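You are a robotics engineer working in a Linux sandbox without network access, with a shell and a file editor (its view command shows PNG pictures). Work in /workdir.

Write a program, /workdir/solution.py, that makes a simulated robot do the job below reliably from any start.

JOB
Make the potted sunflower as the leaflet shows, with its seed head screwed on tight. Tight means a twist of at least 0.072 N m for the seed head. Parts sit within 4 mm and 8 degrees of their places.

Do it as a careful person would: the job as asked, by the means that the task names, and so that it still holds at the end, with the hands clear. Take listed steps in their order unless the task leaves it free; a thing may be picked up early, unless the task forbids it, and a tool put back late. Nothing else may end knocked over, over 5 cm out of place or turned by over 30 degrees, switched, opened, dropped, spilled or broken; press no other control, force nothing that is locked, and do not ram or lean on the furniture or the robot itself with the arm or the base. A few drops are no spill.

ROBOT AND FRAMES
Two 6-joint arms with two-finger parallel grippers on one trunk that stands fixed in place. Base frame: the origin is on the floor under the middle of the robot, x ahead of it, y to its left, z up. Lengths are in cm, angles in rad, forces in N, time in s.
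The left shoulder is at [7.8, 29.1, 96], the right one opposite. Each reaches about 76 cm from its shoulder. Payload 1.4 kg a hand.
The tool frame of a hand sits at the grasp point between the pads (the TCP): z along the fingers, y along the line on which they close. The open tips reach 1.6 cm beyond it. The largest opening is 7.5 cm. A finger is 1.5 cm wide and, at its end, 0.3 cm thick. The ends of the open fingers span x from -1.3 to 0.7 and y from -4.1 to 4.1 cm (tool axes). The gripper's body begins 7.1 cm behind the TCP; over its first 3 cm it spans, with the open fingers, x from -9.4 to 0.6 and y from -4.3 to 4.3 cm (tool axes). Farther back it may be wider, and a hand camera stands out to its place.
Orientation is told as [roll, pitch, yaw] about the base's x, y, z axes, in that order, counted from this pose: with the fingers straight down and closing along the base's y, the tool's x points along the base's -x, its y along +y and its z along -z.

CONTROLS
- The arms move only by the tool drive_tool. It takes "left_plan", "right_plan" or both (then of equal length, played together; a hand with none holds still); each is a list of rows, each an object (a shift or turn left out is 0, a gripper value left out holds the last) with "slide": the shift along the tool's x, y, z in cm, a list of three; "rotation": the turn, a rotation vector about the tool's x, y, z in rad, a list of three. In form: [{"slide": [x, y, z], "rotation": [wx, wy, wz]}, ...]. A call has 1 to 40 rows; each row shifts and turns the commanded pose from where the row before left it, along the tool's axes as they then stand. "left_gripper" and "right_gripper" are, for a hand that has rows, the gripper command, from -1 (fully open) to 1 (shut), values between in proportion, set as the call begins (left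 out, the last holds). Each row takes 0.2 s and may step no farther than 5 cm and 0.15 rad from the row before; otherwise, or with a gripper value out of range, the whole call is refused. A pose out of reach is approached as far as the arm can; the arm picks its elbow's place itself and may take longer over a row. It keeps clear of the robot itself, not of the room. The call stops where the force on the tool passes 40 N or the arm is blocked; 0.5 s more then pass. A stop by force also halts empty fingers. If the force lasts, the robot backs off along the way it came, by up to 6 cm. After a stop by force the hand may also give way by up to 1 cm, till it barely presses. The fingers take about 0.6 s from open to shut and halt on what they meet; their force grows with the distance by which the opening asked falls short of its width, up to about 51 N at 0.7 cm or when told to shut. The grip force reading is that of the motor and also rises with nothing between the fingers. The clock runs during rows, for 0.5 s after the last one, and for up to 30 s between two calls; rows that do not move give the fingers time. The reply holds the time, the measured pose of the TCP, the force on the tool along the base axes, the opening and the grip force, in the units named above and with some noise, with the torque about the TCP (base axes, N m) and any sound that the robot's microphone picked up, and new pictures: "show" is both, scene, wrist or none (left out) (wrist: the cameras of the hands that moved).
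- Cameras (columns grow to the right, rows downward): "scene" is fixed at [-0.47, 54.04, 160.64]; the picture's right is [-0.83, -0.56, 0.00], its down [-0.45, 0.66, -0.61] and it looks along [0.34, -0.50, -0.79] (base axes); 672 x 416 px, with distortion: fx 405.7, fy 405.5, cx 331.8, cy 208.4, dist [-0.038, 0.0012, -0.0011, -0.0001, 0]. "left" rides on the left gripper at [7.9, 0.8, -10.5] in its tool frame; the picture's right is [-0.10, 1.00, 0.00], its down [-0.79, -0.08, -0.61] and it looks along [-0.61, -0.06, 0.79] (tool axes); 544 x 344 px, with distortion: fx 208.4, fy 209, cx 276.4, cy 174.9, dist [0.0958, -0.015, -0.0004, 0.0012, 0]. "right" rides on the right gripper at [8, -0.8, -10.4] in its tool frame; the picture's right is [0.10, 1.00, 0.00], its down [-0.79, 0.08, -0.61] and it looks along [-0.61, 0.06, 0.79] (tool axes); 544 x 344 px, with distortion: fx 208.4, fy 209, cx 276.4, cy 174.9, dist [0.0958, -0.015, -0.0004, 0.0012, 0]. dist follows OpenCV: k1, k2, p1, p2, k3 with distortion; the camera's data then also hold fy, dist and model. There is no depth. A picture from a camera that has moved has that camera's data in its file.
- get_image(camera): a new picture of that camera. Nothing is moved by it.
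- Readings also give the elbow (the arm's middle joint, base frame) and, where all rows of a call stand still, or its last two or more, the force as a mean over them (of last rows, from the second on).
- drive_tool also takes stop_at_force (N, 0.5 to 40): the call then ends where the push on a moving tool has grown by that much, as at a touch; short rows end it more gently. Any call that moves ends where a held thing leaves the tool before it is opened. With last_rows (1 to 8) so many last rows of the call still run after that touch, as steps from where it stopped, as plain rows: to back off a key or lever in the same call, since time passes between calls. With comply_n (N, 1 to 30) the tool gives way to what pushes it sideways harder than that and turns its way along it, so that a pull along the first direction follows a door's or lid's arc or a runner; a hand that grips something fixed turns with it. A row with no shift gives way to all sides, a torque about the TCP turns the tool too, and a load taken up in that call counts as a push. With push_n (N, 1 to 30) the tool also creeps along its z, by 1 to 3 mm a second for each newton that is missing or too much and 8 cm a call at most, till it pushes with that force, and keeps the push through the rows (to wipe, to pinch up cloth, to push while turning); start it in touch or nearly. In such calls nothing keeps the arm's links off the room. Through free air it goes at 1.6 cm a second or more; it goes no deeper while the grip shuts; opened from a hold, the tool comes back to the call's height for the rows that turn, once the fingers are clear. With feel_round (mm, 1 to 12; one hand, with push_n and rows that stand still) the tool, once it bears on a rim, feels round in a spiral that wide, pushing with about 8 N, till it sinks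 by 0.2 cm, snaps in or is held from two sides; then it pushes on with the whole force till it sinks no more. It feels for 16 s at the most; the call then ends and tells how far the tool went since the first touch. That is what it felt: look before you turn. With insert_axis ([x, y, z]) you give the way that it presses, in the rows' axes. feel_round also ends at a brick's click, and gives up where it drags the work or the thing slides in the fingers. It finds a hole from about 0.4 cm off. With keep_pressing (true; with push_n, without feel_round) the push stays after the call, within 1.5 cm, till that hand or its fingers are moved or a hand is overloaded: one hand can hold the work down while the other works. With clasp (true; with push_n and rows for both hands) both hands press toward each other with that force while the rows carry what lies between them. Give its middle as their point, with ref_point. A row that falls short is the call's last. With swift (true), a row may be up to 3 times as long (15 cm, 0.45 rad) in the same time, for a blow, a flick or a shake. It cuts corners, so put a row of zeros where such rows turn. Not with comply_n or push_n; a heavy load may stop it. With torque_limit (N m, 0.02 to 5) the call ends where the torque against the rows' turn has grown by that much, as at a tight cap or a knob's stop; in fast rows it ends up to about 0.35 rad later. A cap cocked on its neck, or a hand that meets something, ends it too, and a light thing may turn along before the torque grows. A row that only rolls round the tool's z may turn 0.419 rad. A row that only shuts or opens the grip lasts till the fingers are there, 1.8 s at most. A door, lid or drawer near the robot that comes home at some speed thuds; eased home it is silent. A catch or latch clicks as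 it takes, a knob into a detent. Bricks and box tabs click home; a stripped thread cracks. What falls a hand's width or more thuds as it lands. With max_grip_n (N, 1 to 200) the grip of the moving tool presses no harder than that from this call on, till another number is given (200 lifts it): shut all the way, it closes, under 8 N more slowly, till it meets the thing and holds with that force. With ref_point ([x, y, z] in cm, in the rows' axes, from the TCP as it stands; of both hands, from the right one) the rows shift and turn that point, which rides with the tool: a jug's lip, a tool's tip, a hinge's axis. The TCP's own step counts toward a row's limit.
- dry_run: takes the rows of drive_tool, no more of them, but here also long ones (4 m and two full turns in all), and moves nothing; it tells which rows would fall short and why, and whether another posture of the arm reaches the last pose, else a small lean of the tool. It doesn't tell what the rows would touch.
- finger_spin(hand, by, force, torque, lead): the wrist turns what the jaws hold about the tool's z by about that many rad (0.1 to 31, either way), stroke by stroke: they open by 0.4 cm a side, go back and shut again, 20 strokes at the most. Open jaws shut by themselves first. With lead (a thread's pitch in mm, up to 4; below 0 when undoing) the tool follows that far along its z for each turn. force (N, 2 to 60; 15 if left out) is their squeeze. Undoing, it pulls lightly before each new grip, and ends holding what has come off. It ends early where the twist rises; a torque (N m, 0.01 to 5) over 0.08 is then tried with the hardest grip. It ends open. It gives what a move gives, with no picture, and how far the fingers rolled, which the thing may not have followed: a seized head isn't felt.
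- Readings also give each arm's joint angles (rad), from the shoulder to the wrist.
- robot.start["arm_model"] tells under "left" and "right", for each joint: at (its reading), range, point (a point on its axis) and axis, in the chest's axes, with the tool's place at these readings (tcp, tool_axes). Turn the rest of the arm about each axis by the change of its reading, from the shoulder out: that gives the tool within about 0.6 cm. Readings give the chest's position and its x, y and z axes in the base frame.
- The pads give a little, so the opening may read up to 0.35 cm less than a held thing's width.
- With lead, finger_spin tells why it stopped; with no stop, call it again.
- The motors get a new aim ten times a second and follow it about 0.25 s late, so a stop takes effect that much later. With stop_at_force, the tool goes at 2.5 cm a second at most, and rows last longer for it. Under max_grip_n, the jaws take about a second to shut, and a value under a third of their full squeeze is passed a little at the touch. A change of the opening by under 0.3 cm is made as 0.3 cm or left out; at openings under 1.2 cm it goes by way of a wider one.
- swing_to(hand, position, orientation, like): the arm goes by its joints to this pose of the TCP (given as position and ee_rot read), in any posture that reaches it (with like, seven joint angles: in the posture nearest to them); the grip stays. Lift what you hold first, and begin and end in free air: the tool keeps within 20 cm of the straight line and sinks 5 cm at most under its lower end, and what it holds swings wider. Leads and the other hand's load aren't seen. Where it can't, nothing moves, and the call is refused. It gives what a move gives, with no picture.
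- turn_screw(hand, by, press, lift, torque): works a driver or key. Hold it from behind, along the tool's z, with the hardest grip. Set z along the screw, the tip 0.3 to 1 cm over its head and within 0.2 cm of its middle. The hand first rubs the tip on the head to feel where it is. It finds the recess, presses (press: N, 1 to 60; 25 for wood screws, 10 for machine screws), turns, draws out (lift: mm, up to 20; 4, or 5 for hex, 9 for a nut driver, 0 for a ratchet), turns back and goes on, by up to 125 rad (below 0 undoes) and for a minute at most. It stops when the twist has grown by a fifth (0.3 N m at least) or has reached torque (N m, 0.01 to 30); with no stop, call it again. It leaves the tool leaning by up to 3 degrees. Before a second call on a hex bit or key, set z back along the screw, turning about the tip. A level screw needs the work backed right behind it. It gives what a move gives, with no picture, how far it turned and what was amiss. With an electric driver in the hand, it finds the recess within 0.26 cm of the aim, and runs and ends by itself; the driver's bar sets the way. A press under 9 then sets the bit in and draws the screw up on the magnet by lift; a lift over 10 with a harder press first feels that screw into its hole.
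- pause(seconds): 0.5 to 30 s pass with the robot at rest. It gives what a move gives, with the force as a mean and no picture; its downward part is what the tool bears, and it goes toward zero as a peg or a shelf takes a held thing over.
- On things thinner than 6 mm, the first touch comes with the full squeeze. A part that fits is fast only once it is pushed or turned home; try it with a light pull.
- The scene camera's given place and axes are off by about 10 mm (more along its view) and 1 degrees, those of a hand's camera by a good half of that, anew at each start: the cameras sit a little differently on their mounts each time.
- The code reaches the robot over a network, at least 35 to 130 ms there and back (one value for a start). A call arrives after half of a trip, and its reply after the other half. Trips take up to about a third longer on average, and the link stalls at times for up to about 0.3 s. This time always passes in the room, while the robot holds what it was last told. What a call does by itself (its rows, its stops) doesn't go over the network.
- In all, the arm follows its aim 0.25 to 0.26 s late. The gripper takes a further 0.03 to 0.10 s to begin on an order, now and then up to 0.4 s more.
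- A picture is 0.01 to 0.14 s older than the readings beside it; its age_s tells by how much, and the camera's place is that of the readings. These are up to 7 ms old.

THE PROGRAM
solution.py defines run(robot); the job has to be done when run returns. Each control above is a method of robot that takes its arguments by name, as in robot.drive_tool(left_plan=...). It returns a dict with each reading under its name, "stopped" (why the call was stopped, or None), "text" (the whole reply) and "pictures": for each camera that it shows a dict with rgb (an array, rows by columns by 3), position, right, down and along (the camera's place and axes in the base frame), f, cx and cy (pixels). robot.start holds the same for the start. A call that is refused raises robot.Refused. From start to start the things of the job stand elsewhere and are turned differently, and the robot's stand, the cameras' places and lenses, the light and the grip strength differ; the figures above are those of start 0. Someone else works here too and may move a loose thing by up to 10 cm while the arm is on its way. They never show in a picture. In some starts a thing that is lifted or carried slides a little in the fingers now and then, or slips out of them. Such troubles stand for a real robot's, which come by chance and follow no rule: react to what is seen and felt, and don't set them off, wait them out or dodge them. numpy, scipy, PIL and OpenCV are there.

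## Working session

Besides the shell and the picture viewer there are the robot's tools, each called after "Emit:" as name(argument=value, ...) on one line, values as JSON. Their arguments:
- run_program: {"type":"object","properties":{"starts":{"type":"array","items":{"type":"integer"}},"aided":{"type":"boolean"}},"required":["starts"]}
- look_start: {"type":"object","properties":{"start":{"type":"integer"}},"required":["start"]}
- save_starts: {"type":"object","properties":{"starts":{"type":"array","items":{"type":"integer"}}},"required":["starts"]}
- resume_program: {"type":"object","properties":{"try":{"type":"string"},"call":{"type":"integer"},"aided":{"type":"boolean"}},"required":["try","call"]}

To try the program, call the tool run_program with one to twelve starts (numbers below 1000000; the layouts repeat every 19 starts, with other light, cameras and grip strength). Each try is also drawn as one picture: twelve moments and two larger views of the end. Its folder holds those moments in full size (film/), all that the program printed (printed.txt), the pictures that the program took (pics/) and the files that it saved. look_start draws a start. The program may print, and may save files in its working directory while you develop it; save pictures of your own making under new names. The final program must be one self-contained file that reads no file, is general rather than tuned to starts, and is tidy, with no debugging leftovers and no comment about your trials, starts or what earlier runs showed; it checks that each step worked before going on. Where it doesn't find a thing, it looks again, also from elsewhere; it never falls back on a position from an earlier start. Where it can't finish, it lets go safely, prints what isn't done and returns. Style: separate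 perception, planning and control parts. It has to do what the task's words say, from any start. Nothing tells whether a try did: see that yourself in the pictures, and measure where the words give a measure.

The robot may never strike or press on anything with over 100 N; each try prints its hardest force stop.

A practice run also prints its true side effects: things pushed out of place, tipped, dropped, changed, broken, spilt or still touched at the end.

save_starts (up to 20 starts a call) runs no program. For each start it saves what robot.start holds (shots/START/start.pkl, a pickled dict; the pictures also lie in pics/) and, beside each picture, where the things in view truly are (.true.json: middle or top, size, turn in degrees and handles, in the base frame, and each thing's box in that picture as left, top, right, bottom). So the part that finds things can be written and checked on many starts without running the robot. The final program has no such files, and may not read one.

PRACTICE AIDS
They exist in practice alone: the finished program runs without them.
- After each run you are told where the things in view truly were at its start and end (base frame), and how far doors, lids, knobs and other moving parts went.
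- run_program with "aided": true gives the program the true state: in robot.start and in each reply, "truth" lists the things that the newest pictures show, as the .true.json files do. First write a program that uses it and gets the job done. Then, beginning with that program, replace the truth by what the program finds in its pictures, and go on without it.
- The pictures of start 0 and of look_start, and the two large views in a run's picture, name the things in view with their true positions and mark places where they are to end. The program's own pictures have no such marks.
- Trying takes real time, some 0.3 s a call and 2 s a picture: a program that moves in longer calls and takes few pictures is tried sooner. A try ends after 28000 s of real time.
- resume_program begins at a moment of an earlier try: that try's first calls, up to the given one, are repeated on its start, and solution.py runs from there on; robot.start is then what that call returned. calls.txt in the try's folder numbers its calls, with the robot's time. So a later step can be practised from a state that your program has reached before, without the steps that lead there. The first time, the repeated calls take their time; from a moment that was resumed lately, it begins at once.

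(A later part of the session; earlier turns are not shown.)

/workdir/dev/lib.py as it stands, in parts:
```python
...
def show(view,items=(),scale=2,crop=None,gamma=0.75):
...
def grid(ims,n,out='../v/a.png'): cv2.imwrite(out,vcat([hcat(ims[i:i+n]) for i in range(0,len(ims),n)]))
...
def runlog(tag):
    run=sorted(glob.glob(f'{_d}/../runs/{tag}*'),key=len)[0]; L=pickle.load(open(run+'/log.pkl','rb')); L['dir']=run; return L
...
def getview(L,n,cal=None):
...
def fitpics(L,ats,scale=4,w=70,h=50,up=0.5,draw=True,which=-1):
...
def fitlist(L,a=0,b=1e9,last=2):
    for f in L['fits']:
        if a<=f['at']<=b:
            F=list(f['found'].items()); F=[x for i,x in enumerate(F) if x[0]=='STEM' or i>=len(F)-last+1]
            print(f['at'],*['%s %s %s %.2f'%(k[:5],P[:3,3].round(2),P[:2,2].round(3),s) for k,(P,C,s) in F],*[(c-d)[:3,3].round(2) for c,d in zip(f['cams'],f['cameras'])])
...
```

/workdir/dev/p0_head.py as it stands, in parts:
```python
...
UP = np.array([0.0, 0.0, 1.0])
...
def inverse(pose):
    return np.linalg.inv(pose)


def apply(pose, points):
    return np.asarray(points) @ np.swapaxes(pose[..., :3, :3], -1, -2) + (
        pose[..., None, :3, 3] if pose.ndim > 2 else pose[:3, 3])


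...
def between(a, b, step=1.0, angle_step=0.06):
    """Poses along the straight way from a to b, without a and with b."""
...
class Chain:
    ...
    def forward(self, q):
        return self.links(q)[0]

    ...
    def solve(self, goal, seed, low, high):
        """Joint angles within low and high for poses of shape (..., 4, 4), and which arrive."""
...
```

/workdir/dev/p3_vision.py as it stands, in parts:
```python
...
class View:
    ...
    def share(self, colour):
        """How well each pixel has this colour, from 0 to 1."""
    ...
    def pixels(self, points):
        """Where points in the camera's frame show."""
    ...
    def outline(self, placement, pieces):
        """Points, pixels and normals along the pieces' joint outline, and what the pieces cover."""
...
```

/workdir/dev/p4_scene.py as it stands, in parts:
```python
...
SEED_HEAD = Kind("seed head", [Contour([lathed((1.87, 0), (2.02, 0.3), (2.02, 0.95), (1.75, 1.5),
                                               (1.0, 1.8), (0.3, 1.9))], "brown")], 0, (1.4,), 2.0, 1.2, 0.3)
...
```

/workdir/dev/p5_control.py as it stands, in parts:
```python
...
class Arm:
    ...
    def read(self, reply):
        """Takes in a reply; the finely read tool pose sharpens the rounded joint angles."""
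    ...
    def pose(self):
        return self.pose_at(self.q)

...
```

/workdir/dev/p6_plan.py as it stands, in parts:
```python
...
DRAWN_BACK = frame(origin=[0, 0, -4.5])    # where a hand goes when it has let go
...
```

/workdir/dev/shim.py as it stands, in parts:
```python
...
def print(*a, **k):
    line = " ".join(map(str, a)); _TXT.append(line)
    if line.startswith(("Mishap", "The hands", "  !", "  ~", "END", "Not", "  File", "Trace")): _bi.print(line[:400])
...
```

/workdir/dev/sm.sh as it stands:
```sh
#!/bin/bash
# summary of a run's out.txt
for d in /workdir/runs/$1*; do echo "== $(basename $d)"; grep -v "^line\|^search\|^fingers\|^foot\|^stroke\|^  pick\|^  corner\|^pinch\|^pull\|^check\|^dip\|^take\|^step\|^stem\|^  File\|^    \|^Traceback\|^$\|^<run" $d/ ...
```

```bash
cd /workdir/dev; ./sm.sh 031; for s in 38 41 48 49; do grep "^search seed" ../runs/031_start$s/out.txt | cut -c1-75; echo; done
```

```text
== 031_start38
Mishap: the calyx is not where it was.
Mishap: neither hand can take the seed head to its seat.
Mishap: neither hand can take the seed head to its seat.
Mishap: neither hand can take the seed head to its seat.
Mishap: neither hand can take the seed head to its seat.
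Mishap: neither hand can take the seed head to its seat.
Mishap: neither hand can take the seed head to its seat.
END <run_path>.Trouble: it kept going wrong with the seed head ['olution.py", line 2137, in run', 'ion.py", line 2030, in persist'
dips 6 lines 40 22 112 178 235 271 334 
== 031_start41
Mishap: the leaf pair is not where it was.
Mishap: neither hand can take the seed head to its seat.
Mishap: neither hand can take the seed head to its seat.
Mishap: neither hand can take the seed head to its seat.
tight 10 [0.06 0.14 0.25] 0.04 0.05672646301453099
dips 7 lines 57 22 88 188 250 318 354 450 582 582 
== 031_start44
Mishap: the seed head is not where it was.
tight 10 [0.   0.06 0.18] 0.03 0.028332264881047564
dips 12 lines 86 22 73 134 438 488 552 667 820 820 
== 031_start47
Mishap: the fingers could not be brought round the seed head.
tight 11 [0.26] 0.04 0.01696269797176697
dips 7 lines 58 22 80 128 178 228 270 366 521 521 
== 031_start48
Mishap: neither hand can take the seed head to its seat.
tight 10 [0.08 0.16 0.27] 0.04 0.010516526013734762
dips 7 lines 49 22 89 146 222 265 320 384 516 516 
== 031_start49
Mishap: neither hand can take the seed head to its seat.
  wide 289 0.54 0.59
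  wide 292 0.5 0.56
  wide 297 0.5 0.54
  wide 308 0.47 0.6
Mishap: the seed head is not seen on its seat.
  ! 344 None ['left hand out of reach, approached as far as the arm can: row 15 (row 15: joint 4 at its end (1 is at the shoulder)
Mishap: the left arm was stopped on its way.
  ! 345 None ['left hand out of reach, approached as far as the arm can: row 1 (row 1: joint 4 at its end (1 is at the shoulder); 
Mishap: the left arm was stopped on its way.
  ! 346 None ['left hand out of reach, approached as far as the arm can: row 1 (row 1: joint 4 at its end (1 is at the shoulder); 
Mishap: the left arm was stopped on its way.
  ! 347 None ['left hand out of reach, approached as far as the arm can: row 1 (row 1: joint 4 at its end (1 is at the shoulder); 
Mishap: the left arm was stopped on its way.
END <run_path>.Trouble: it kept going wrong with the seed head ['olution.py", line 2137, in run', 'ion.py", line 2030, in persist'
  ! 348 None ['left hand out of reach, approached as far as the arm can: row 1 (row 1: joint 4 at its end (1 is at the shoulder); 
The hands are not clear yet: the left arm was stopped on its way.
  ! 349 None ['left hand out of reach, approached as far as the arm can: row 1 (row 1: joint 4 at its end (1 is at the shoulder); 
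The hands are not clear yet: the left arm was stopped on its way.
  ! 350 None ['left hand out of reach, approached as far as the arm can: row 1 (row 1: joint 4 at its end (1 is at the shoulder); 
The hands are not clear yet: the left arm was stopped on its way.
dips 7 lines 44 22 73 122 167 217 256 
search seed head [([33.7, 19.6, 75.3], 0.13, 0.93), ([65.3, 54.9, 75.6], 0.
search seed head [([33.8, 19.7, 75.1], 0.15, 0.91), ([42.3, -2.8, 75.5], 0.
search seed head [([33.8, 19.7, 75.2], 0.16, 0.93), ([42.2, -3.0, 75.5], 0.
search seed head [([33.8, 19.7, 75.1], 0.16, 0.95), ([42.8, -3.0, 75.5], 0.
search seed head [([33.8, 19.7, 75.1], 0.16, 0.98), ([42.4, -2.8, 75.5], 0.
search seed head [([33.8, 19.7, 75.1], 0.12, 0.93), ([43.3, -3.0, 75.5], 0.

search seed head [([35.2, 17.7, 75.5], 0.04, 0.94), ([64.9, 52.1, 74.7], 0.
search seed head [([35.2, 17.6, 75.5], 0.11, 0.93), ([41.5, 3.0, 76.6], 0.1
search seed head [([35.1, 17.6, 75.5], 0.1, 0.89), ([41.7, 2.7, 76.7], 0.15
search seed head [([35.0, 17.5, 75.6], 0.21, 0.89), ([41.6, 2.9, 76.5], 0.0

search seed head [([40.0, 13.9, 75.4], 0.11, 0.92), ([65.2, 51.9, 74.9], 0.
search seed head [([39.8, 13.7, 75.7], 0.43, 0.87), ([64.3, 51.3, 75.6], 0.

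search seed head [([40.5, 20.6, 75.3], 0.12, 0.97), ([52.7, 46.9, 75.2], 0.
search seed head [([40.4, 20.4, 75.6], 0.19, 0.81), ([52.8, 47.5, 75.1], 0.
```

```bash
cd /workdir/runs; sed -n '/^step 2/,/^step 3/p' 031_start44/out.txt | cut -c1-130; echo; sed -n '/^step 5/,/^step 6/p' 031_start44/out.txt | cut -c1-150
```

```text
step 2 done: call 134 clock [204.2] cpu 3
take calyx left 5.4 0.7
line 137 [ 1.95 -0.63] 3.77 [ 0.01 -0.02  0.  ]
line 139 [ 0.22 -0.12] 1.25 [ 0.01 -0.    0.01]
line 142 [0.06 0.16] 1.39 [0.02 0.01 0.02]
line 144 [-0.01  0.02] 1.36 [0.01 0.01 0.01]
  pick 4 [-0.02  0.03  0.08] [-0.5  0.2  0.6]
  corner [ 0.2  -0.05  0.57] 2.24
line 153 [-0.12  0.37] 2.04 [-0.   -0.01  0.  ]
line 157 [-0.02  0.26] 0.66 [-0.01 -0.02  0.  ]
line 161 [0.08 0.05] 0.31 [-0.01 -0.03 -0.  ]
line 169 [ 0.04 -0.01] 0.17 [-0.01 -0.03  0.  ]
line 172 [ 0.03 -0.01] 0.37 [-0.01 -0.02 -0.  ]
dip 19.6 [ 0.1   0.1  19.55] [-1.5  0.2  1.5]
line 180 [-0.39  0.14] 0.54 [ 0.   -0.01  0.  ]
line 190 [ 0.01 -0.15] 0.28 [-0.   -0.02 -0.  ]
line 200 [ 0.13 -0.07] 0.18 [ 0.   -0.03  0.  ]
line 203 [ 0.12 -0.07] 0.57 [ 0.01 -0.03  0.  ]
line 211 [ 0.06 -0.07] 0.5 [ 0.01 -0.02  0.  ]
line 218 [ 0.04 -0.03] 0.47 [ 0.01 -0.02  0.  ]
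dip 19.6 [ 0.21 -0.01 19.5 ] [-1.9  0.6  2.1]
line 230 [-0.59 -0.02] 0.64 [ 0.02 -0.    0.  ]
line 233 [-0.09 -0.41] 1.02 [ 0.   -0.01  0.  ]
line 243 [0.14 0.17] 1.2 [ 0.02 -0.02  0.  ]
line 247 [0.09 0.15] 0.58 [ 0.01 -0.02  0.  ]
line 256 [ 0.03 -0.05] 0.6 [ 0.01 -0.02  0.  ]
dip 19.6 [-0.03  0.02 19.5 ] [-2.   0.8  2.7]
line 263 [-0.14  0.24] 0.24 [ 0.01 -0.02  0.  ]
line 267 [-0.04  0.15] 0.88 [ 0.01 -0.02  0.  ]
line 277 [ 0.12 -0.09] 0.84 [ 0.   -0.02  0.  ]
line 287 [ 0.1  -0.07] 0.96 [ 0.   -0.02  0.  ]
line 297 [ 0.01 -0.07] 1.06 [ 0.01 -0.01  0.  ]
line 306 [ 0.08 -0.07] 1.2 [ 0.01 -0.02  0.  ]
line 310 [ 0.09 -0.13] 0.57 [ 0.01 -0.03  0.  ]
line 320 [ 0.18 -0.11] 0.61 [ 0.01 -0.03  0.  ]
line 330 [ 0.1  -0.14] 0.73 [ 0.   -0.03 -0.  ]
line 340 [ 0.03 -0.08] 0.79 [ 0.01 -0.02  0.  ]
line 350 [ 0.07 -0.05] 0.88 [ 0.02 -0.03  0.  ]
line 359 [ 0.04 -0.02] 0.93 [ 0.01 -0.03  0.  ]
dip 19.6 [ 0.17 -0.09 19.52] [-1.7  1.   1.7]
line 366 [-0.42 -0.06] 0.59 [ 0.02 -0.03  0.  ]
line 376 [ 0.09 -0.11] 0.51 [ 0.02 -0.05  0.  ]
line 379 [ 0.04 -0.33] 1.3 [-0.   -0.01 -0.  ]
line 383 [-0.05 -0.28] 0.69 [-0.   -0.01 -0.  ]
line 389 [ 0.07 -0.01] 0.72 [ 0.01 -0.02 -0.  ]
line 395 [ 0.08 -0.02] 0.76 [ 0.01 -0.02 -0.  ]
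line 402 [ 0.04 -0.03] 0.78 [ 0.01 -0.02  0.  ]
dip 19.6 [ 0.12  0.17 19.53] [-2.   0.8  1.7]
line 410 [-0.13  0.  ] 0.74 [ 0.01 -0.01  0.  ]
line 420 [ 0.09 -0.04] 0.66 [ 0.01 -0.02 -0.  ]
line 426 [ 0.04 -0.02] 0.67 [ 0.01 -0.02  0.  ]
dip 19.6 [-0.06 -0.1  18.9 ] [-2.4  0.8 -0.3]
check calyx 0.06 0.008
step 3 done: call 438 clock [513.6] cpu 14

step 5 done: call 552 clock [676.7] cpu 6
take seed head right 4.8 0.7
Mishap: the seed head is not where it was.
search pot [([47.4, 1.0, 74.9], 0.0, 0.91), ([54.1, 3.0, 75.1], 0.0, 0.05)]
search seed head [([29.0, -4.2, 75.0], 0.16, 0.89), ([58.5, 55.2, 75.0], 0.22, 0.33), ([58.7, 55.3, 75.0], 0.39, 0.3)]
pinch [(array([4.1, 7.3, 0.2]), array([43.69,  4.59, 78.09])), (array([ 5.1, -4.8, -0.5]), array([43.85, -4.55, 78.4 ]))]
pull to [40.52 -0.04 75.  ]
search pot [([41.1, -0.0, 74.9], 0.01, 0.82)]
search seed head [([29.0, -4.2, 75.0], 0.16, 0.86), ([58.8, 55.2, 75.2], 0.57, 0.55), ([59.1, 55.4, 74.8], 0.45, 0.45)]
take seed head right 5.4 0.6
line 601 [1.63 1.8 ] 4.65 [ 0.04  0.03 -0.01]
line 603 [0.16 0.34] 1.33 [-0.02 -0.01  0.01]
line 605 [-0.07 -0.06] 1.37 [-0.05 -0.01  0.02]
  pick 3 [-0.13 -0.22  0.37] [-1.2 -2.7  5.9]
  corner [-0.12 -0.07  0.6 ] 3.86
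line 615 [ 0.2  -0.37] 2.41 [ 0.09 -0.05  0.  ]
line 618 [ 0.1  -0.01] 1.05 [ 0.01 -0.02  0.  ]
line 626 [-0.02  0.21] 1.02 [ 0.01 -0.02  0.  ]
line 632 [-0.1   0.15] 1.05 [ 0.01 -0.01  0.  ]
line 642 [-0.06 -0.05] 0.96 [ 0.   -0.02  0.  ]
line 649 [-0.03 -0.06] 0.94 [ 0.01 -0.02  0.  ]
line 654 [0.03 0.04] 0.92 [ 0.01 -0.02  0.  ]
dip 19.6 [ 0.   -0.04 18.95] [0.4 0.  1.6]
check seed head 0.27 0.033
step 6 done: call 667 clock [907.4] cpu 11
```

```bash
cd /workdir/runs; sed -n '/^step 5/,/^step 6/p' 031_start47/out.txt | cut -c1-130; echo; sed -n '/^step 5/,/^END/p' 031_start49/out.txt | cut -c1-150 | head -40
```

```text
step 5 done: call 270 clock [437.4] cpu 5
take seed head left 6.0 0.5
line side 273 [-0.1   0.41  4.09]
line side 275 [0.05 0.4  1.84]
line side 277 [0.   0.33 0.19]
line side 279 [0.05 0.37 0.22]
line side 281 [0.01 0.38 0.22]
line side 283 [0.01 0.41 0.23]
line side 285 [0.03 0.47 0.26]
line side 287 [0.03 0.41 0.25]
line side 289 [0.02 0.45 0.26]
line side 291 [0.02 0.49 0.27]
line side 293 [0.06 0.47 0.24]
line side 295 [0.07 0.55 0.31]
Mishap: the fingers could not be brought round the seed head.
search pot [([39.6, 3.7, 75.0], 0.01, 0.81)]
search seed head [([39.0, 16.3, 74.9], 0.11, 0.74), ([39.0, 16.3, 74.9], 0.14, 0.74), ([39.0, 16.4, 74.9], 0.16, 0.74)]
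take seed head left 4.7 0.5
line side 320 [0.07 0.04 4.43]
line side 322 [ 0.03 -0.18  2.02]
line side 324 [ 0.11 -0.07  0.33]
  pick 3 [-0.02  0.03  0.19] [0.  0.9 3.4]
  corner [ 0.26 -0.03  0.39] 3.82
line 333 [-0.61  0.59] 2.23 [-0.01 -0.06  0.  ]
line 336 [-0.34 -0.45] 1.54 [ 0.01  0.01 -0.  ]
line 339 [-0.35  0.03] 1.53 [ 0.01  0.01 -0.  ]
line 343 [-0.24 -0.02] 0.55 [-0.01 -0.02  0.  ]
line 347 [-0.05  0.06] 0.56 [ 0.   -0.03  0.  ]
line 353 [-0.02 -0.02] 0.52 [-0.   -0.04  0.  ]
dip 19.6 [-0.04  0.15 19.05] [-0.6  0.2  1.5]
check seed head 0.34 0.024
step 6 done: call 366 clock [592.2] cpu 9

step 5 done: call 256 clock [440.4] cpu 4
Mishap: neither hand can take the seed head to its seat.
search pot [([34.5, -7.1, 74.9], 0.0, 0.8)]
search seed head [([40.4, 20.4, 75.6], 0.19, 0.81), ([52.8, 47.5, 75.1], 0.74, 0.46), ([52.5, 47.3, 74.8], 0.13, 0.32)]
take seed head left 4.6 0.5
line 275 [ 1.9  -0.62] 4.13 [-0.09 -0.05 -0.01]
line 277 [ 0.27 -0.13] 1.22 [ 0.01  0.04 -0.04]
line 279 [-0.05  0.09] 1.19 [ 0.05  0.06 -0.05]
  pick 3 [-0.03 -0.25  0.45] [-2.9  1.5  7.3]
  corner [0.07 0.01 0.87] 3.81
  wide 289 0.54 0.59
line 289 [0.57 0.1 ] 2.37 [-0.09  0.09  0.  ]
  wide 292 0.5 0.56
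line 292 [ 0.4  -0.14] 1.08 [ 0.01 -0.02 -0.  ]
  wide 297 0.5 0.54
line 297 [-0.2  -0.15] 1.17 [ 0.01 -0.01 -0.  ]
line 301 [-0.17 -0.23] 0.83 [ 0. -0. -0.]
  wide 308 0.47 0.6
line 308 [0.04 0.25] 1.05 [ 0.08 -0.08 -0.  ]
line 311 [0.3 0.5] 1.54 [-0.01  0.01  0.  ]
line 314 [ 0.15 -0.38] 0.82 [-0.04  0.02  0.  ]
line 322 [-0.22 -0.07] 1.06 [-0.03  0.07  0.  ]
line 326 [-0.13 -0.  ] 1.08 [-0.01  0.07  0.  ]
line 329 [-0.07 -0.03] 1.07 [-0.01  0.08  0.  ]
line 332 [-0.03 -0.04] 1.07 [-0.01  0.09  0.  ]
dip 19.6 [-0.09  0.28 18.76] [-0.8  1.1  1.3]
Mishap: the seed head is not seen on its seat.
  ! 344 None ['left hand out of reach, approached as far as the arm can: row 15 (row 15: joint 4 at its end (1 is at the shoulder); short by 2.3 cm an
Mishap: the left arm was stopped on its way.
  ! 345 None ['left hand out of reach, approached as far as the arm can: row 1 (row 1: joint 4 at its end (1 is at the shoulder); short by 2.5 cm and 
Mishap: the left arm was stopped on its way.
  ! 346 None ['left hand out of reach, approached as far as the arm can: row 1 (row 1: joint 4 at its end (1 is at the shoulder); short by 2.4 cm and 
Mishap: the left arm was stopped on its way.
  ! 347 None ['left hand out of reach, approached as far as the arm can: row 1 (row 1: joint 4 at its end (1 is at the shoulder); short by 2.5 cm and 
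Mishap: the left arm was stopped on its way.
Traceback (most recent call last):
  File "solution.py", line 2137, in run
    t = _time.process_time(); step()
                              ~~~~^^
  File "solution.py", line 2030, in persist
```

```bash
cd /workdir/dev; cat > /tmp/t1.py <<'EOF'
exec(open('/workdir/dev/lib.py').read())
L=runlog('031_start49')
for c in L['calls']:
    r=c['reply']
    if 336<=c['n']<=347 and c['name']!='get_image': print(c['n'],c['rows'],r['clock'],r['left_position'],r['left_ee_rot'],r['left_joint angles'],r['left_grip_width'],r['stopped'])
print(L['calls'][343]['reply']['text'][:900])
print(L['start']['arm_model']['left']['range'])
fitlist(L,274,345)
ims=fitpics(L,[281,289,308,332],3,70,55)
grid(ims[:8],4)
EOF
python3 /tmp/t1.py
```

```text
337 12 576.9 [34.07, -9.14, 103.13] [-0.062, -0.721, -1.838] [0.799, 0.67, 0.0, 0.787, 1.326, 0.927, -0.942] 3.81 None
338 2 577.9 [33.96, -9.23, 103.23] [-0.059, -0.721, -1.847] [0.803, 0.674, 0.0, 0.777, 1.335, 0.927, -0.946] 3.81 None
339 4 579.5 [33.96, -9.2, 102.63] [-0.072, -0.716, -1.838] [0.803, 0.675, 0.0, 0.796, 1.323, 0.929, -0.946] 5.61 None
340 9 582.0 [39.8, -10.71, 108.77] [0.321, -0.808, -2.105] [0.744, 0.77, 0.0, 0.454, 1.316, 0.922, -1.014] 5.61 None
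343 19 587.1 [39.91, -10.78, 108.97] [0.334, -0.81, -2.115] [0.744, 0.773, 0.0, 0.443, 1.314, 0.92, -1.016] 5.61 None
344 36 590.8 [42.86, 7.7, 109.67] [0.012, -0.587, -1.265] [0.454, 0.489, 0.0, 0.764, 1.45, 1.168, -0.716] 5.61 None
345 34 591.7 [42.6, 7.69, 109.43] [0.004, -0.578, -1.26] [0.457, 0.483, 0.0, 0.78, 1.45, 1.169, -0.714] 5.61 None
346 34 592.5 [42.48, 7.63, 109.46] [0.003, -0.577, -1.264] [0.461, 0.482, 0.0, 0.782, 1.452, 1.169, -0.714] 5.61 None
347 34 593.3 [42.31, 7.34, 109.47] [0.007, -0.578, -1.277] [0.468, 0.482, 0.0, 0.78, 1.452, 1.169, -0.719] 5.61 None
clock: 590.8
left_position: [42.86, 7.7, 109.67]
left_ee_rot: [0.012, -0.587, -1.265]
left_ft_force: [1.2, -1.2, 0.0]
left_moment: [-0.07, -0.13, -0.03]
left_grip_width: 5.61
left_grip_force: 0.1
left_joint angles: [0.454, 0.489, 0.0, 0.764, 1.45, 1.168, -0.716]
left_elbow: [18.89, 23.69, 119.3]
left hand out of reach, approached as far as the arm can: row 15 (row 15: joint 4 at its end (1 is at the shoulder); short by 2.3 cm and 0.087 rad)
right_position: [26.81, -33.24, 101.91]
right_ee_rot: [0.0, -0.293, -0.153]
right_ft_force: [-1.2, 1.0, -1.5]
right_moment: [0.04, 0.0, 0.01]
right_grip_width: 0.0
right_grip_force: 44.2
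right_joint angles: [-0.155, -0.323, 0.0, 1.929, 1.243, 1.571, -0.002]
right_elbow: [-0.3, -29.0, 120.98]
left joints allow a turn about the tool's z of: [1.222, -0.175]
chest position: [-0.01, -0.02, 95.99]
chest axes: [[1.0, 0.0, 0.0], [0.0, 1.0, 0.0], [0.0, 0.0, 1.
[[-2.58309, 3.01942], [-1.53589, 2.05949], [0.0, 0.0], [0.03491, 3.05433], [-1.53589, 1.53589], [0.03491, 3.10669], [-2.05949, 2.05949]]
275 SEED_ [39.88 20.73 75.61] [-0.03   0.086] 0.95 [ 0. -0. -0.]
277 SEED_ [39.96 20.7  75.56] [0.027 0.068] 0.72 [-0.  0.  0.]
279 SEED_ [39.86 20.73 75.71] [0.032 0.036] 0.78 [ 0. -0. -0.]
282 SEED_ [39.82 20.6  75.51] [0.057 0.029] 0.71 [0. 0. 0.]
284 SEED_ [40.   20.67 75.31] [ 0.12  -0.013] 0.79 [-0. -0.  0.]
289 STEM [34.48 -7.13 80.6 ] [0.008 0.001] 0.70 SEED_ [ 33.84  -6.91 102.57] [-0.083 -0.091] 0.54 [-0.03 -0.23  0.23] [ 0.2  -0.04  0.17]
289 STEM [34.41 -6.96 80.6 ] [0.007 0.   ] 0.71 SEED_ [ 33.79  -6.73 102.57] [-0.1   -0.096] 0.54 [-0.09 -0.12  0.22] [0.11 0.08 0.14]
289 STEM [34.36 -6.97 80.6 ] [0.01  0.001] 0.71 SEED_ [ 33.78  -6.67 102.57] [-0.092 -0.112] 0.50 [-0.07 -0.09  0.22] [0.11 0.05 0.15]
289 STEM [34.43 -6.99 80.6 ] [0.007 0.   ] 0.71 SEED_ [ 33.76  -6.77 102.61] [-0.094 -0.079] 0.59 [-0.13 -0.04  0.29] [ 0.15 -0.    0.18]
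289 STEM [34.45 -6.98 80.6 ] [0.006 0.002] 0.74 SEED_ [ 33.78  -6.66 102.59] [-0.107 -0.104] 0.53 [-0.1  -0.08  0.19] [0.11 0.04 0.13]
289 STEM [34.46 -7.11 80.6 ] [0.012 0.02 ] 0.77 SEED_ [ 33.9   -6.46 102.64] [-0.1   -0.114] 0.56 [-0.01  0.09  0.31] [ 0.03 -0.1   0.16]
289 STEM [34.49 -6.9  80.6 ] [0.007 0.005] 0.80 SEED_ [ 33.83  -6.54 102.56] [-0.096 -0.101] 0.51 [-0.04  0.03  0.19] [ 0.05 -0.08  0.14]
289 STEM [34.39 -7.02 80.6 ] [0.012 0.007] 0.76 SEED_ [ 33.82  -6.49 102.58] [-0.1   -0.143] 0.51 [-0.08  0.15  0.23] [ 0.1  -0.19  0.04]
289 STEM [34.41 -6.94 80.6 ] [ 0.008 -0.001] 0.74 SEED_ [ 33.8   -6.71 102.56] [-0.099 -0.102] 0.50 [-0.09 -0.12  0.21] [0.11 0.08 0.14]
292 STEM [34.5  -7.1  80.61] [0.006 0.001] 0.61 SEED_ [ 34.13  -6.83 101.29] [0.028 0.008] 0.50 [-0.02  0.   -0.13] [-0.02 -0.02  0.  ]
292 STEM [34.57 -7.06 80.6 ] [0.004 0.002] 0.62 SEED_ [ 34.04  -6.9  101.33] [0.091 0.081] 0.52 [ 0.01 -0.02 -0.17] [-0.03  0.01 -0.  ]
292 STEM [34.56 -7.05 80.61] [0.002 0.002] 0.67 SEED_ [ 34.08  -6.84 101.4 ] [0.026 0.105] 0.48 [ 0.01 -0.01 -0.2 ] [-0.03 -0.   -0.02]
292 STEM [34.72 -7.31 80.6 ] [0.01  0.018] 0.59 SEED_ [ 34.31  -7.03 101.57] [0.044 0.118] 0.50 [-0.07  0.26  0.15] [ 0.01 -0.2  -0.06]
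292 STEM [34.61 -7.13 80.61] [0.    0.005] 0.65 SEED_ [ 34.01  -6.97 101.33] [0.099 0.097] 0.51 [-0.02 -0.04 -0.21] [-0.    0.04 -0.07]
292 STEM [34.72 -7.21 80.6 ] [0.006 0.018] 0.71 SEED_ [ 34.23  -6.93 101.57] [0.103 0.17 ] 0.58 [0.06 0.33 0.04] [-0.12 -0.3  -0.17]
292 STEM [34.64 -6.97 80.61] [0.001 0.001] 0.64 SEED_ [ 34.04  -6.82 101.29] [0.097 0.077] 0.56 [ 0.04  0.06 -0.22] [-0.07 -0.1   0.  ]
292 STEM [34.73 -7.09 80.6 ] [0.004 0.012] 0.76 SEED_ [ 34.16  -6.8  101.53] [0.102 0.143] 0.55 [0.03 0.45 0.  ] [-0.1  -0.45 -0.12]
292 STEM [34.54 -7.11 80.6 ] [0.005 0.005] 0.64 SEED_ [ 34.02  -6.89 101.34] [0.096 0.09 ] 0.55 [ 0.02 -0.03 -0.2 ] [-0.03  0.03 -0.04]
297 STEM [34.49 -7.12 80.61] [ 0.003 -0.   ] 0.63 SEED_ [ 34.64  -6.86 101.38] [0.014 0.01 ] 0.50 [ 0.13  0.06 -0.01] [-0.04  0.02 -0.03]
297 STEM [34.5  -7.16 80.6 ] [ 0.002 -0.   ] 0.62 SEED_ [ 34.59  -6.9  101.35] [0.048 0.013] 0.53 [ 0.11 -0.   -0.03] [-0.1   0.02 -0.05]
297 STEM [34.5  -7.19 80.61] [0.001 0.001] 0.60 SEED_ [ 34.6   -6.88 101.34] [0.025 0.001] 0.53 [ 0.09  0.01 -0.05] [-0.08  0.01 -0.06]
297 STEM [34.73 -7.29 80.6 ] [-0.014  0.002] 0.56 SEED_ [ 34.58  -7.   101.44] [0.006 0.047] 0.52 [0.01 0.11 0.2 ] [-0.07 -0.07 -0.13]
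297 STEM [34.54 -7.2  80.61] [-0.001  0.002] 0.61 SEED_ [ 34.61  -6.88 101.35] [0.017 0.008] 0.54 [ 0.09 -0.02 -0.05] [-0.09  0.04 -0.07]
297 STEM [34.53 -7.31 80.6 ] [0.014 0.022] 0.74 SEED_ [ 34.75  -6.83 101.55] [0.037 0.074] 0.58 [0.15 0.33 0.17] [-0.16 -0.28 -0.2 ]
297 STEM [34.6  -7.09 80.61] [0.001 0.008] 0.73 SEED_ [ 34.65  -6.56 101.42] [ 0.029 -0.019] 0.47 [ 0.18  0.22 -0.02] [-0.19 -0.22 -0.06]
297 STEM [35.14 -7.29 80.6 ] [-0.028  0.008] 0.65 SEED_ [ 34.63  -6.91 101.57] [0.015 0.079] 0.60 [-0.01  0.5   0.42] [-0.15 -0.46 -0.24]
297 STEM [34.49 -7.2  80.6 ] [0.002 0.002] 0.59 SEED_ [ 34.59  -6.94 101.38] [0.049 0.03 ] 0.53 [ 0.1  -0.01 -0.02] [-0.1   0.03 -0.06]
301 STEM [34.48 -7.11 80.59] [ 0.005 -0.001] 0.69 SEED_ [ 34.67  -6.82 101.02] [ 0.005 -0.   ] 0.57 [0.05 0.02 0.08] [0.02 0.04 0.02]
308 STEM [34.48 -7.1  80.61] [ 0.003 -0.   ] 0.69 SEED_ [ 34.48  -7.07 101.05] [ 0.031 -0.003] 0.47 [-0.01 -0.02 -0.09] [-0.03 -0.02  0.02]
308 STEM [34.56 -7.07 80.6 ] [0.001 0.001] 0.67 SEED_ [ 34.48  -7.08 101.04] [0.07  0.006] 0.55 [ 0.02  0.01 -0.1 ] [-0.03 -0.02  0.01]
308 STEM [34.57 -7.06 80.6 ] [ 0. -0.] 0.69 SEED_ [ 34.47  -7.07 101.05] [0.071 0.007] 0.54 [ 0.01  0.03 -0.09] [-0.03 -0.04  0.01]
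308 STEM [34.75 -7.11 80.6 ] [-0. -0.] 0.71 SEED_ [ 34.62  -7.26 101.25] [0.078 0.079] 0.60 [-0.06  0.22  0.19] [-0.01 -0.22 -0.  ]
308 STEM [34.65 -7.09 80.61] [-0.005  0.001] 0.66 SEED_ [ 34.46  -7.12 101.06] [0.069 0.014] 0.55 [-0.02 -0.02 -0.1 ] [-0.02  0.   -0.04]
308 STEM [34.66 -7.2  80.6 ] [0.005 0.014] 0.77 SEED_ [ 34.6   -7.02 101.26] [0.095 0.079] 0.61 [0.07 0.38 0.1 ] [-0.11 -0.36 -0.15]
308 STEM [34.63 -7.   80.61] [0.003 0.004] 0.82 SEED_ [ 34.55  -6.8  101.05] [ 0.062 -0.029] 0.47 [ 0.1   0.18 -0.12] [-0.13 -0.22  0.02]
308 STEM [35.02 -7.24 80.6 ] [0.008 0.036] 0.70 SEED_ [ 34.9   -6.58 101.77] [0.07  0.109] 0.62 [0.16 1.07 0.59] [-0.31 -1.06 -0.06]
308 STEM [34.52 -7.13 80.6 ] [0.002 0.002] 0.67 SEED_ [ 34.46  -7.12 101.05] [0.077 0.019] 0.60 [ 0.01 -0.01 -0.1 ] [-0.02  0.02 -0.01]
311 STEM [34.73 -7.12 80.61] [0.001 0.   ] 0.76 SEED_ [ 34.32  -7.46 101.75] [-0.011 -0.011] 0.57 [-0.03 -0.27 -0.04] [0.07 0.12 0.  ]
314 STEM [34.72 -7.08 80.61] [ 0.002 -0.001] 0.70 SEED_ [ 34.54  -6.65 101.02] [-0.021 -0.041] 0.62 [-0.05 -0.04 -0.17] [-0.03  0.01  0.02]
322 STEM [34.7  -7.11 80.6 ] [ 0.002 -0.001] 0.67 SEED_ [ 34.88  -6.95 101.27] [-0.063 -0.031] 0.57 [ 0.17 -0.01  0.02] [-0.03 -0.01 -0.01]
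326 STEM [34.71 -7.1  80.61] [-0.    -0.001] 0.65 SEED_ [ 34.76  -7.02 101.29] [-0.073 -0.012] 0.55 [ 0.08 -0.   -0.03] [-0.01  0.03 -0.01]
329 STEM [34.7 -7.1 80.6] [ 0.    -0.002] 0.71 SEED_ [ 34.69  -7.   101.28] [-0.076 -0.011] 0.61 [ 0.04 -0.02  0.  ] [-0.01 -0.01  0.01]
332 STEM [34.68 -7.1  80.6 ] [ 0.002 -0.002] 0.69 SEED_ [ 34.67  -6.99 101.27] [-0.085 -0.014] 0.60 [-0.03  0.01 -0.02] [-0.    0.01 -0.  ]
336 STEM [34.72 -7.12 80.61] [ 0.    -0.004] 0.61 SEED_ [34.94 -7.41 99.37] [-0.001 -0.053] 0.58 [0.06 0.04 0.1 ] [ 0.09  0.04 -0.04]
342 STEM [34.7 -7.1 80.6] [0.004 0.019] 0.73 SEED_ [34.76 -6.71 99.68] [ 0.007 -0.005] 0.25 [-0.11  0.12 -0.19] [-0.11  0.06  0.06]
```

View /workdir/v/a.png

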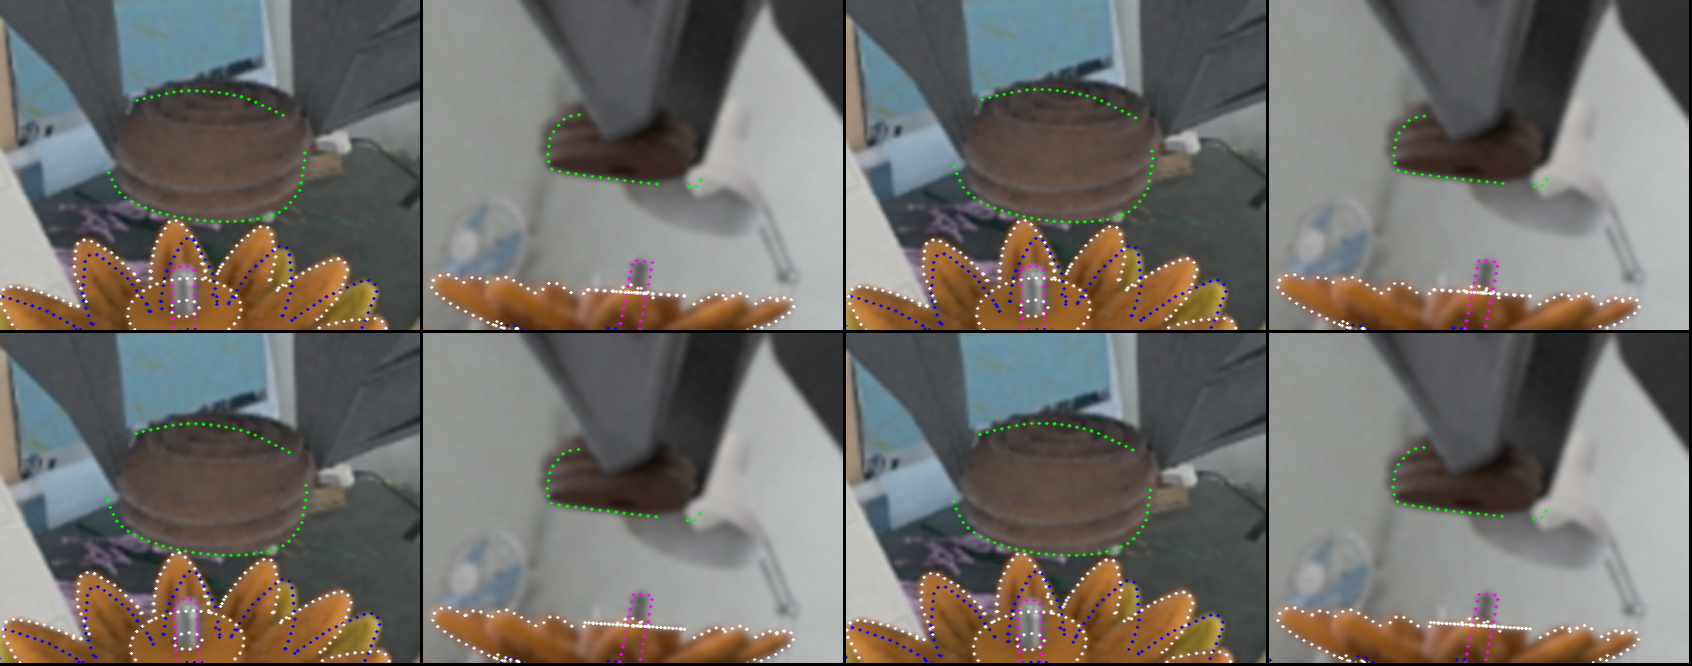

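```bash
cd /workdir/dev; cat > /tmp/t2.py <<'EOF'
exec(open('/workdir/dev/lib.py').read())
def pair(L,at,k=0,w=62,h=48,sc=2.6):
    f=[f for f in L['fits'] if f['at']==at and 'SEED_HEAD' in f['found']][0]
    n,cam=f['views'][k],f['cams'][k]; v=getview(L,n); P=f['found']['SEED_HEAD'][0]
    c=v.pixels(apply(inverse(cam)@P,0.9*UP)); crop=(c[0]-w,c[1]-h,c[0]+w,c[1]+h)
    a=show(v,[(v.outline(inverse(cam)@P,SEED_HEAD.pieces)[1],(0,255,0))],sc,crop,0.6)
    s=v.share('brown'); keep=v.rgb; v.rgb=np.dstack([s,s,s*0+v.hidden/512]); b=show(v,[],sc,crop,1); v.rgb=keep
    return [a,b]
ims=[]
L=runlog('031_start49')
for at,k in ((277,0),(284,0),(289,0),(332,0),(332,1),(342,0),(342,1)): ims+=pair(L,at,k)
L=runlog('031_start47')
for at,k in ((275,0),(281,0),(295,0)): ims+=pair(L,at,k)
L=runlog('031_start44')
for at,k in ((605,0),(615,0)): ims+=pair(L,at,k)
grid(ims,6)
EOF
python3 /tmp/t2.py
```

```text
(no output)
```

View /workdir/v/a.png

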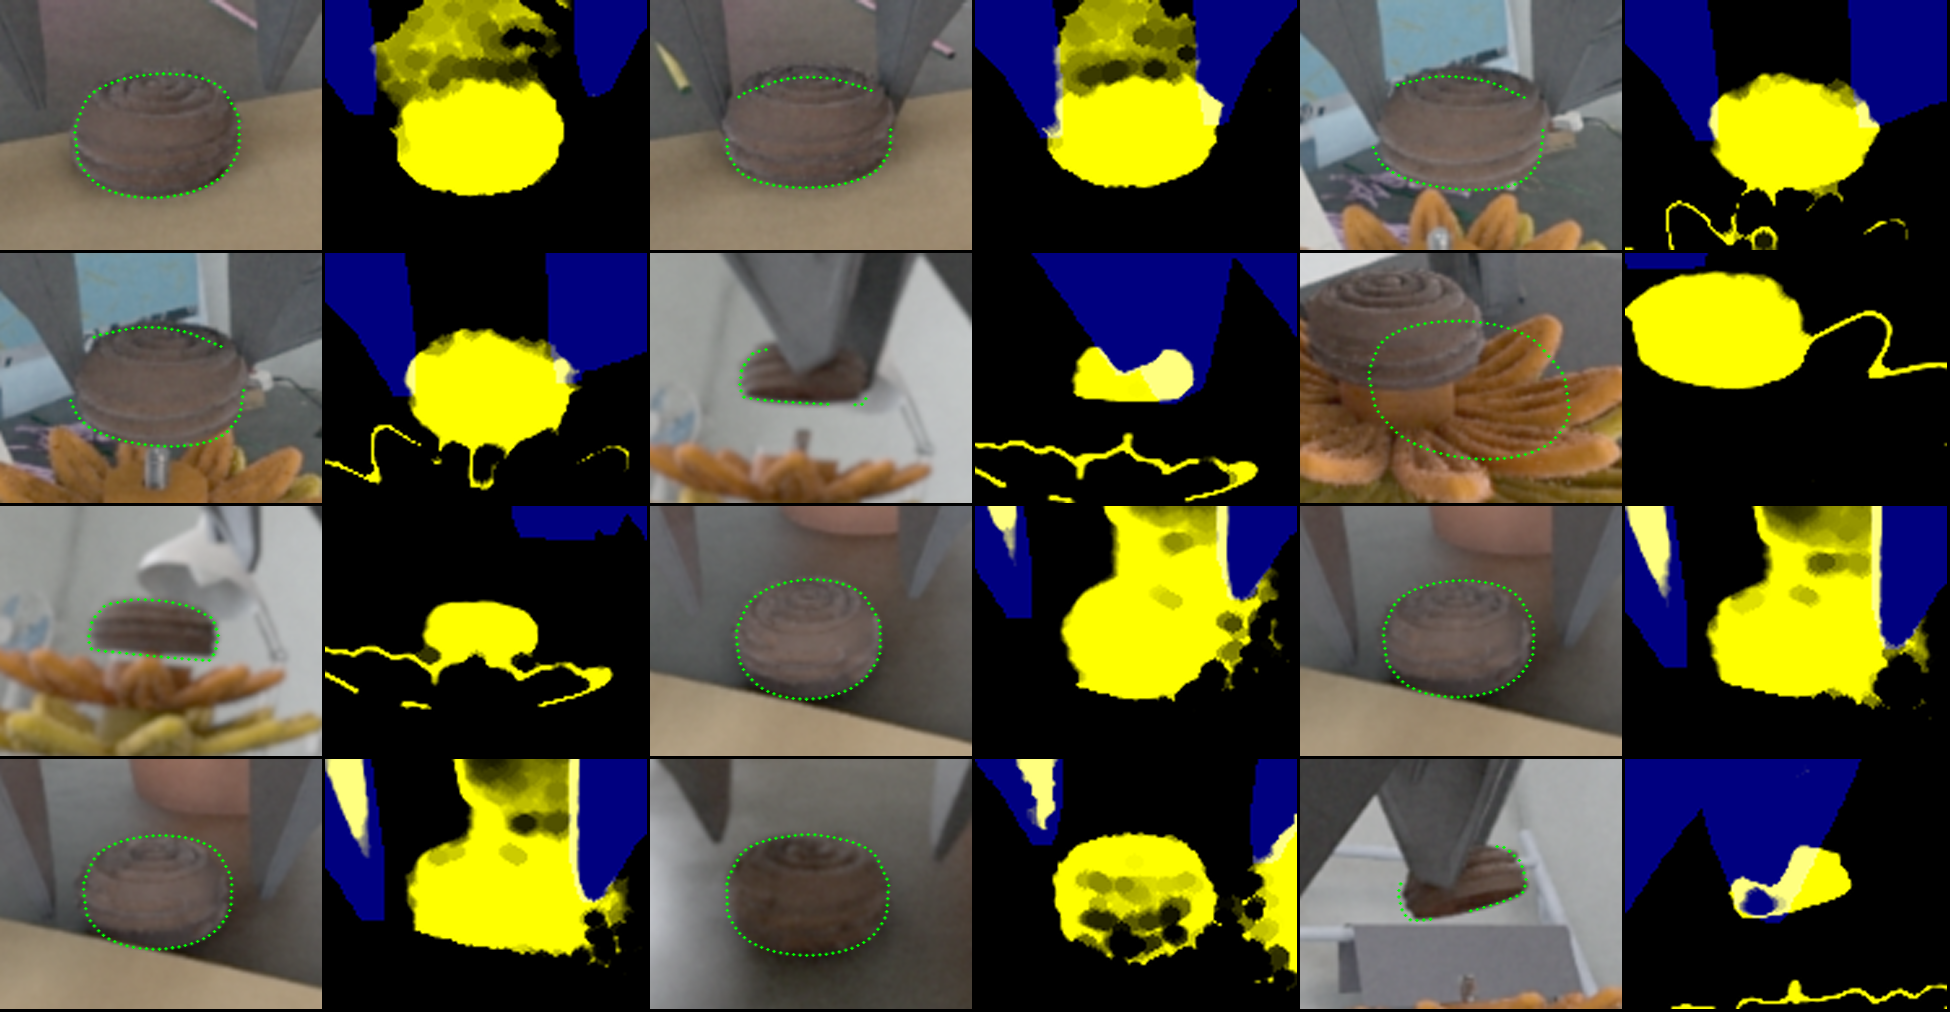

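```bash
cd /workdir/dev; sed -n '336,345p' ../runs/031_start49/calls.txt | cut -c1-400; cat > /tmp/t1.py <<'EOF'
exec(open('/workdir/dev/lib.py').read())
L=runlog('031_start49')
for c in L['calls']:
    r=c['reply']
    if 325<=c['n']<=344 and c['name']!='get_image': print(c['n'],c['rows'],r['clock'],r['left_position'],r['left_ee_rot'],r['left_joint angles'],r['left_grip_width'],r['left_ft_force'],[l for l in r['text'].split('\n') if not l.startswith(('left_','right_','chest','clock'))])
v=getview(L,335); a=v.arm; print(a.name,a.drift,a.pose, a.q)
a.q=np.array([0.803, 0.675, 0.796, 1.323, 0.929, -0.946])
q,ok=a.solve(between(a.pose,a.pose@DRAWN_BACK,0.6)); print(q,ok); print(a.chain.forward(q)[:,:3,3])
EOF
python3 /tmp/t1.py
```

```text
336 573.4 s get_image
337 576.9 s drive_tool
338 577.9 s drive_tool
339 579.5 s drive_tool
340 582.0 s drive_tool
341 582.1 s get_image
342 582.2 s get_image
343 587.1 s drive_tool
344 590.8 s drive_tool
345 591.7 s drive_tool
327 3 567.3 [33.84, -8.96, 105.1] [-0.203, -0.738, -0.811] [0.894, 0.307, 0.0, 1.33, 0.756, 1.424, 0.061] 3.81 [0.0, 1.4, -0.6] ["left joints allow a turn about the tool's z of: [2.094, -1.92]"]
330 3 569.2 [33.82, -8.97, 105.13] [-0.204, -0.738, -0.811] [0.894, 0.307, 0.0, 1.328, 0.756, 1.422, 0.061] 3.81 [0.2, -0.3, -0.1] ["left joints allow a turn about the tool's z of: [2.094, -1.92]"]
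333 8 572.2 [33.96, -9.2, 103.38] [-0.202, -0.704, -0.813] [0.894, 0.34, 0.0, 1.335, 0.752, 1.421, 0.063] 3.81 [-1.1, 1.4, 0.0] ["left joints allow a turn about the tool's z of: [2.094, -1.92]"]
334 2 573.2 [34.0, -9.22, 103.31] [-0.202, -0.702, -0.813] [0.894, 0.342, 0.0, 1.337, 0.75, 1.421, 0.063] 3.81 [-0.8, 1.1, 1.3] ["left joints allow a turn about the tool's z of: [2.094, -1.92]"]
337 12 576.9 [34.07, -9.14, 103.13] [-0.062, -0.721, -1.838] [0.799, 0.67, 0.0, 0.787, 1.326, 0.927, -0.942] 3.81 [-3.3, 2.5, -1.8] ["left joints allow a turn about the tool's z of: [1.047, -3.142]"]
338 2 577.9 [33.96, -9.23, 103.23] [-0.059, -0.721, -1.847] [0.803, 0.674, 0.0, 0.777, 1.335, 0.927, -0.946] 3.81 [2.0, -1.0, 1.6] ["left joints allow a turn about the tool's z of: [1.047, -3.142]"]
339 4 579.5 [33.96, -9.2, 102.63] [-0.072, -0.716, -1.838] [0.803, 0.675, 0.0, 0.796, 1.323, 0.929, -0.946] 5.61 [1.7, -1.6, 2.0] ["left joints allow a turn about the tool's z of: [1.047, -3.142]"]
340 9 582.0 [39.8, -10.71, 108.77] [0.321, -0.808, -2.105] [0.744, 0.77, 0.0, 0.454, 1.316, 0.922, -1.014] 5.61 [-2.6, 2.1, -2.2] ["left joints allow a turn about the tool's z of: [1.047, 0.0]"]
343 19 587.1 [39.91, -10.78, 108.97] [0.334, -0.81, -2.115] [0.744, 0.773, 0.0, 0.443, 1.314, 0.92, -1.016] 5.61 [-1.6, 1.7, -3.1] ["right joints allow a turn about the tool's z of: [2.269, -2.269]"]
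344 36 590.8 [42.86, 7.7, 109.67] [0.012, -0.587, -1.265] [0.454, 0.489, 0.0, 0.764, 1.45, 1.168, -0.716] 5.61 [1.2, -1.2, 0.0] ['left hand out of reach, approached as far as the arm can: row 15 (row 15: joint 4 at its end (1 is at the shoulder); short by 2.3 cm and 0.087 rad)', "left joints allow a turn about the tool's z of: [1.222, -0.175]"]
left [[ 1.    -0.008 -0.01   1.384]
 [ 0.008  1.    -0.002 -0.323]
 [ 0.01   0.001  1.    -0.174]
 [ 0.     0.     0.     1.   ]] [[ -0.539   0.787   0.302  34.807]
 [  0.61    0.611  -0.504  -7.198]
 [ -0.581  -0.088  -0.809 101.703]
 [  0.      0.      0.      1.   ]] [0.896 0.342 1.337 0.75  1.42  0.063]
[[ 0.796  0.68   0.769  1.35   0.927 -0.954]
 [ 0.789  0.686  0.739  1.378  0.926 -0.962]
 [ 0.782  0.693  0.707  1.408  0.924 -0.971]
 [ 0.775  0.702  0.671  1.439  0.922 -0.979]
 [ 0.768  0.713  0.632  1.472  0.92  -0.987]
 [ 0.761  0.727  0.587  1.491  0.919 -0.996]
 [ 0.753  0.745  0.532  1.491  0.917 -1.004]
 [ 0.746  0.773  0.454  1.49   0.916 -1.012]] [ True  True  True  True  True False False False]
[[ 34.116  -8.928 103.094]
 [ 34.26   -8.615 103.536]
 [ 34.404  -8.302 103.978]
 [ 34.547  -7.989 104.418]
 [ 34.69   -7.675 104.858]
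 [ 35.107  -7.622 105.388]
 [ 35.924  -7.937 106.101]
 [ 36.929  -8.408 107.004]]
```

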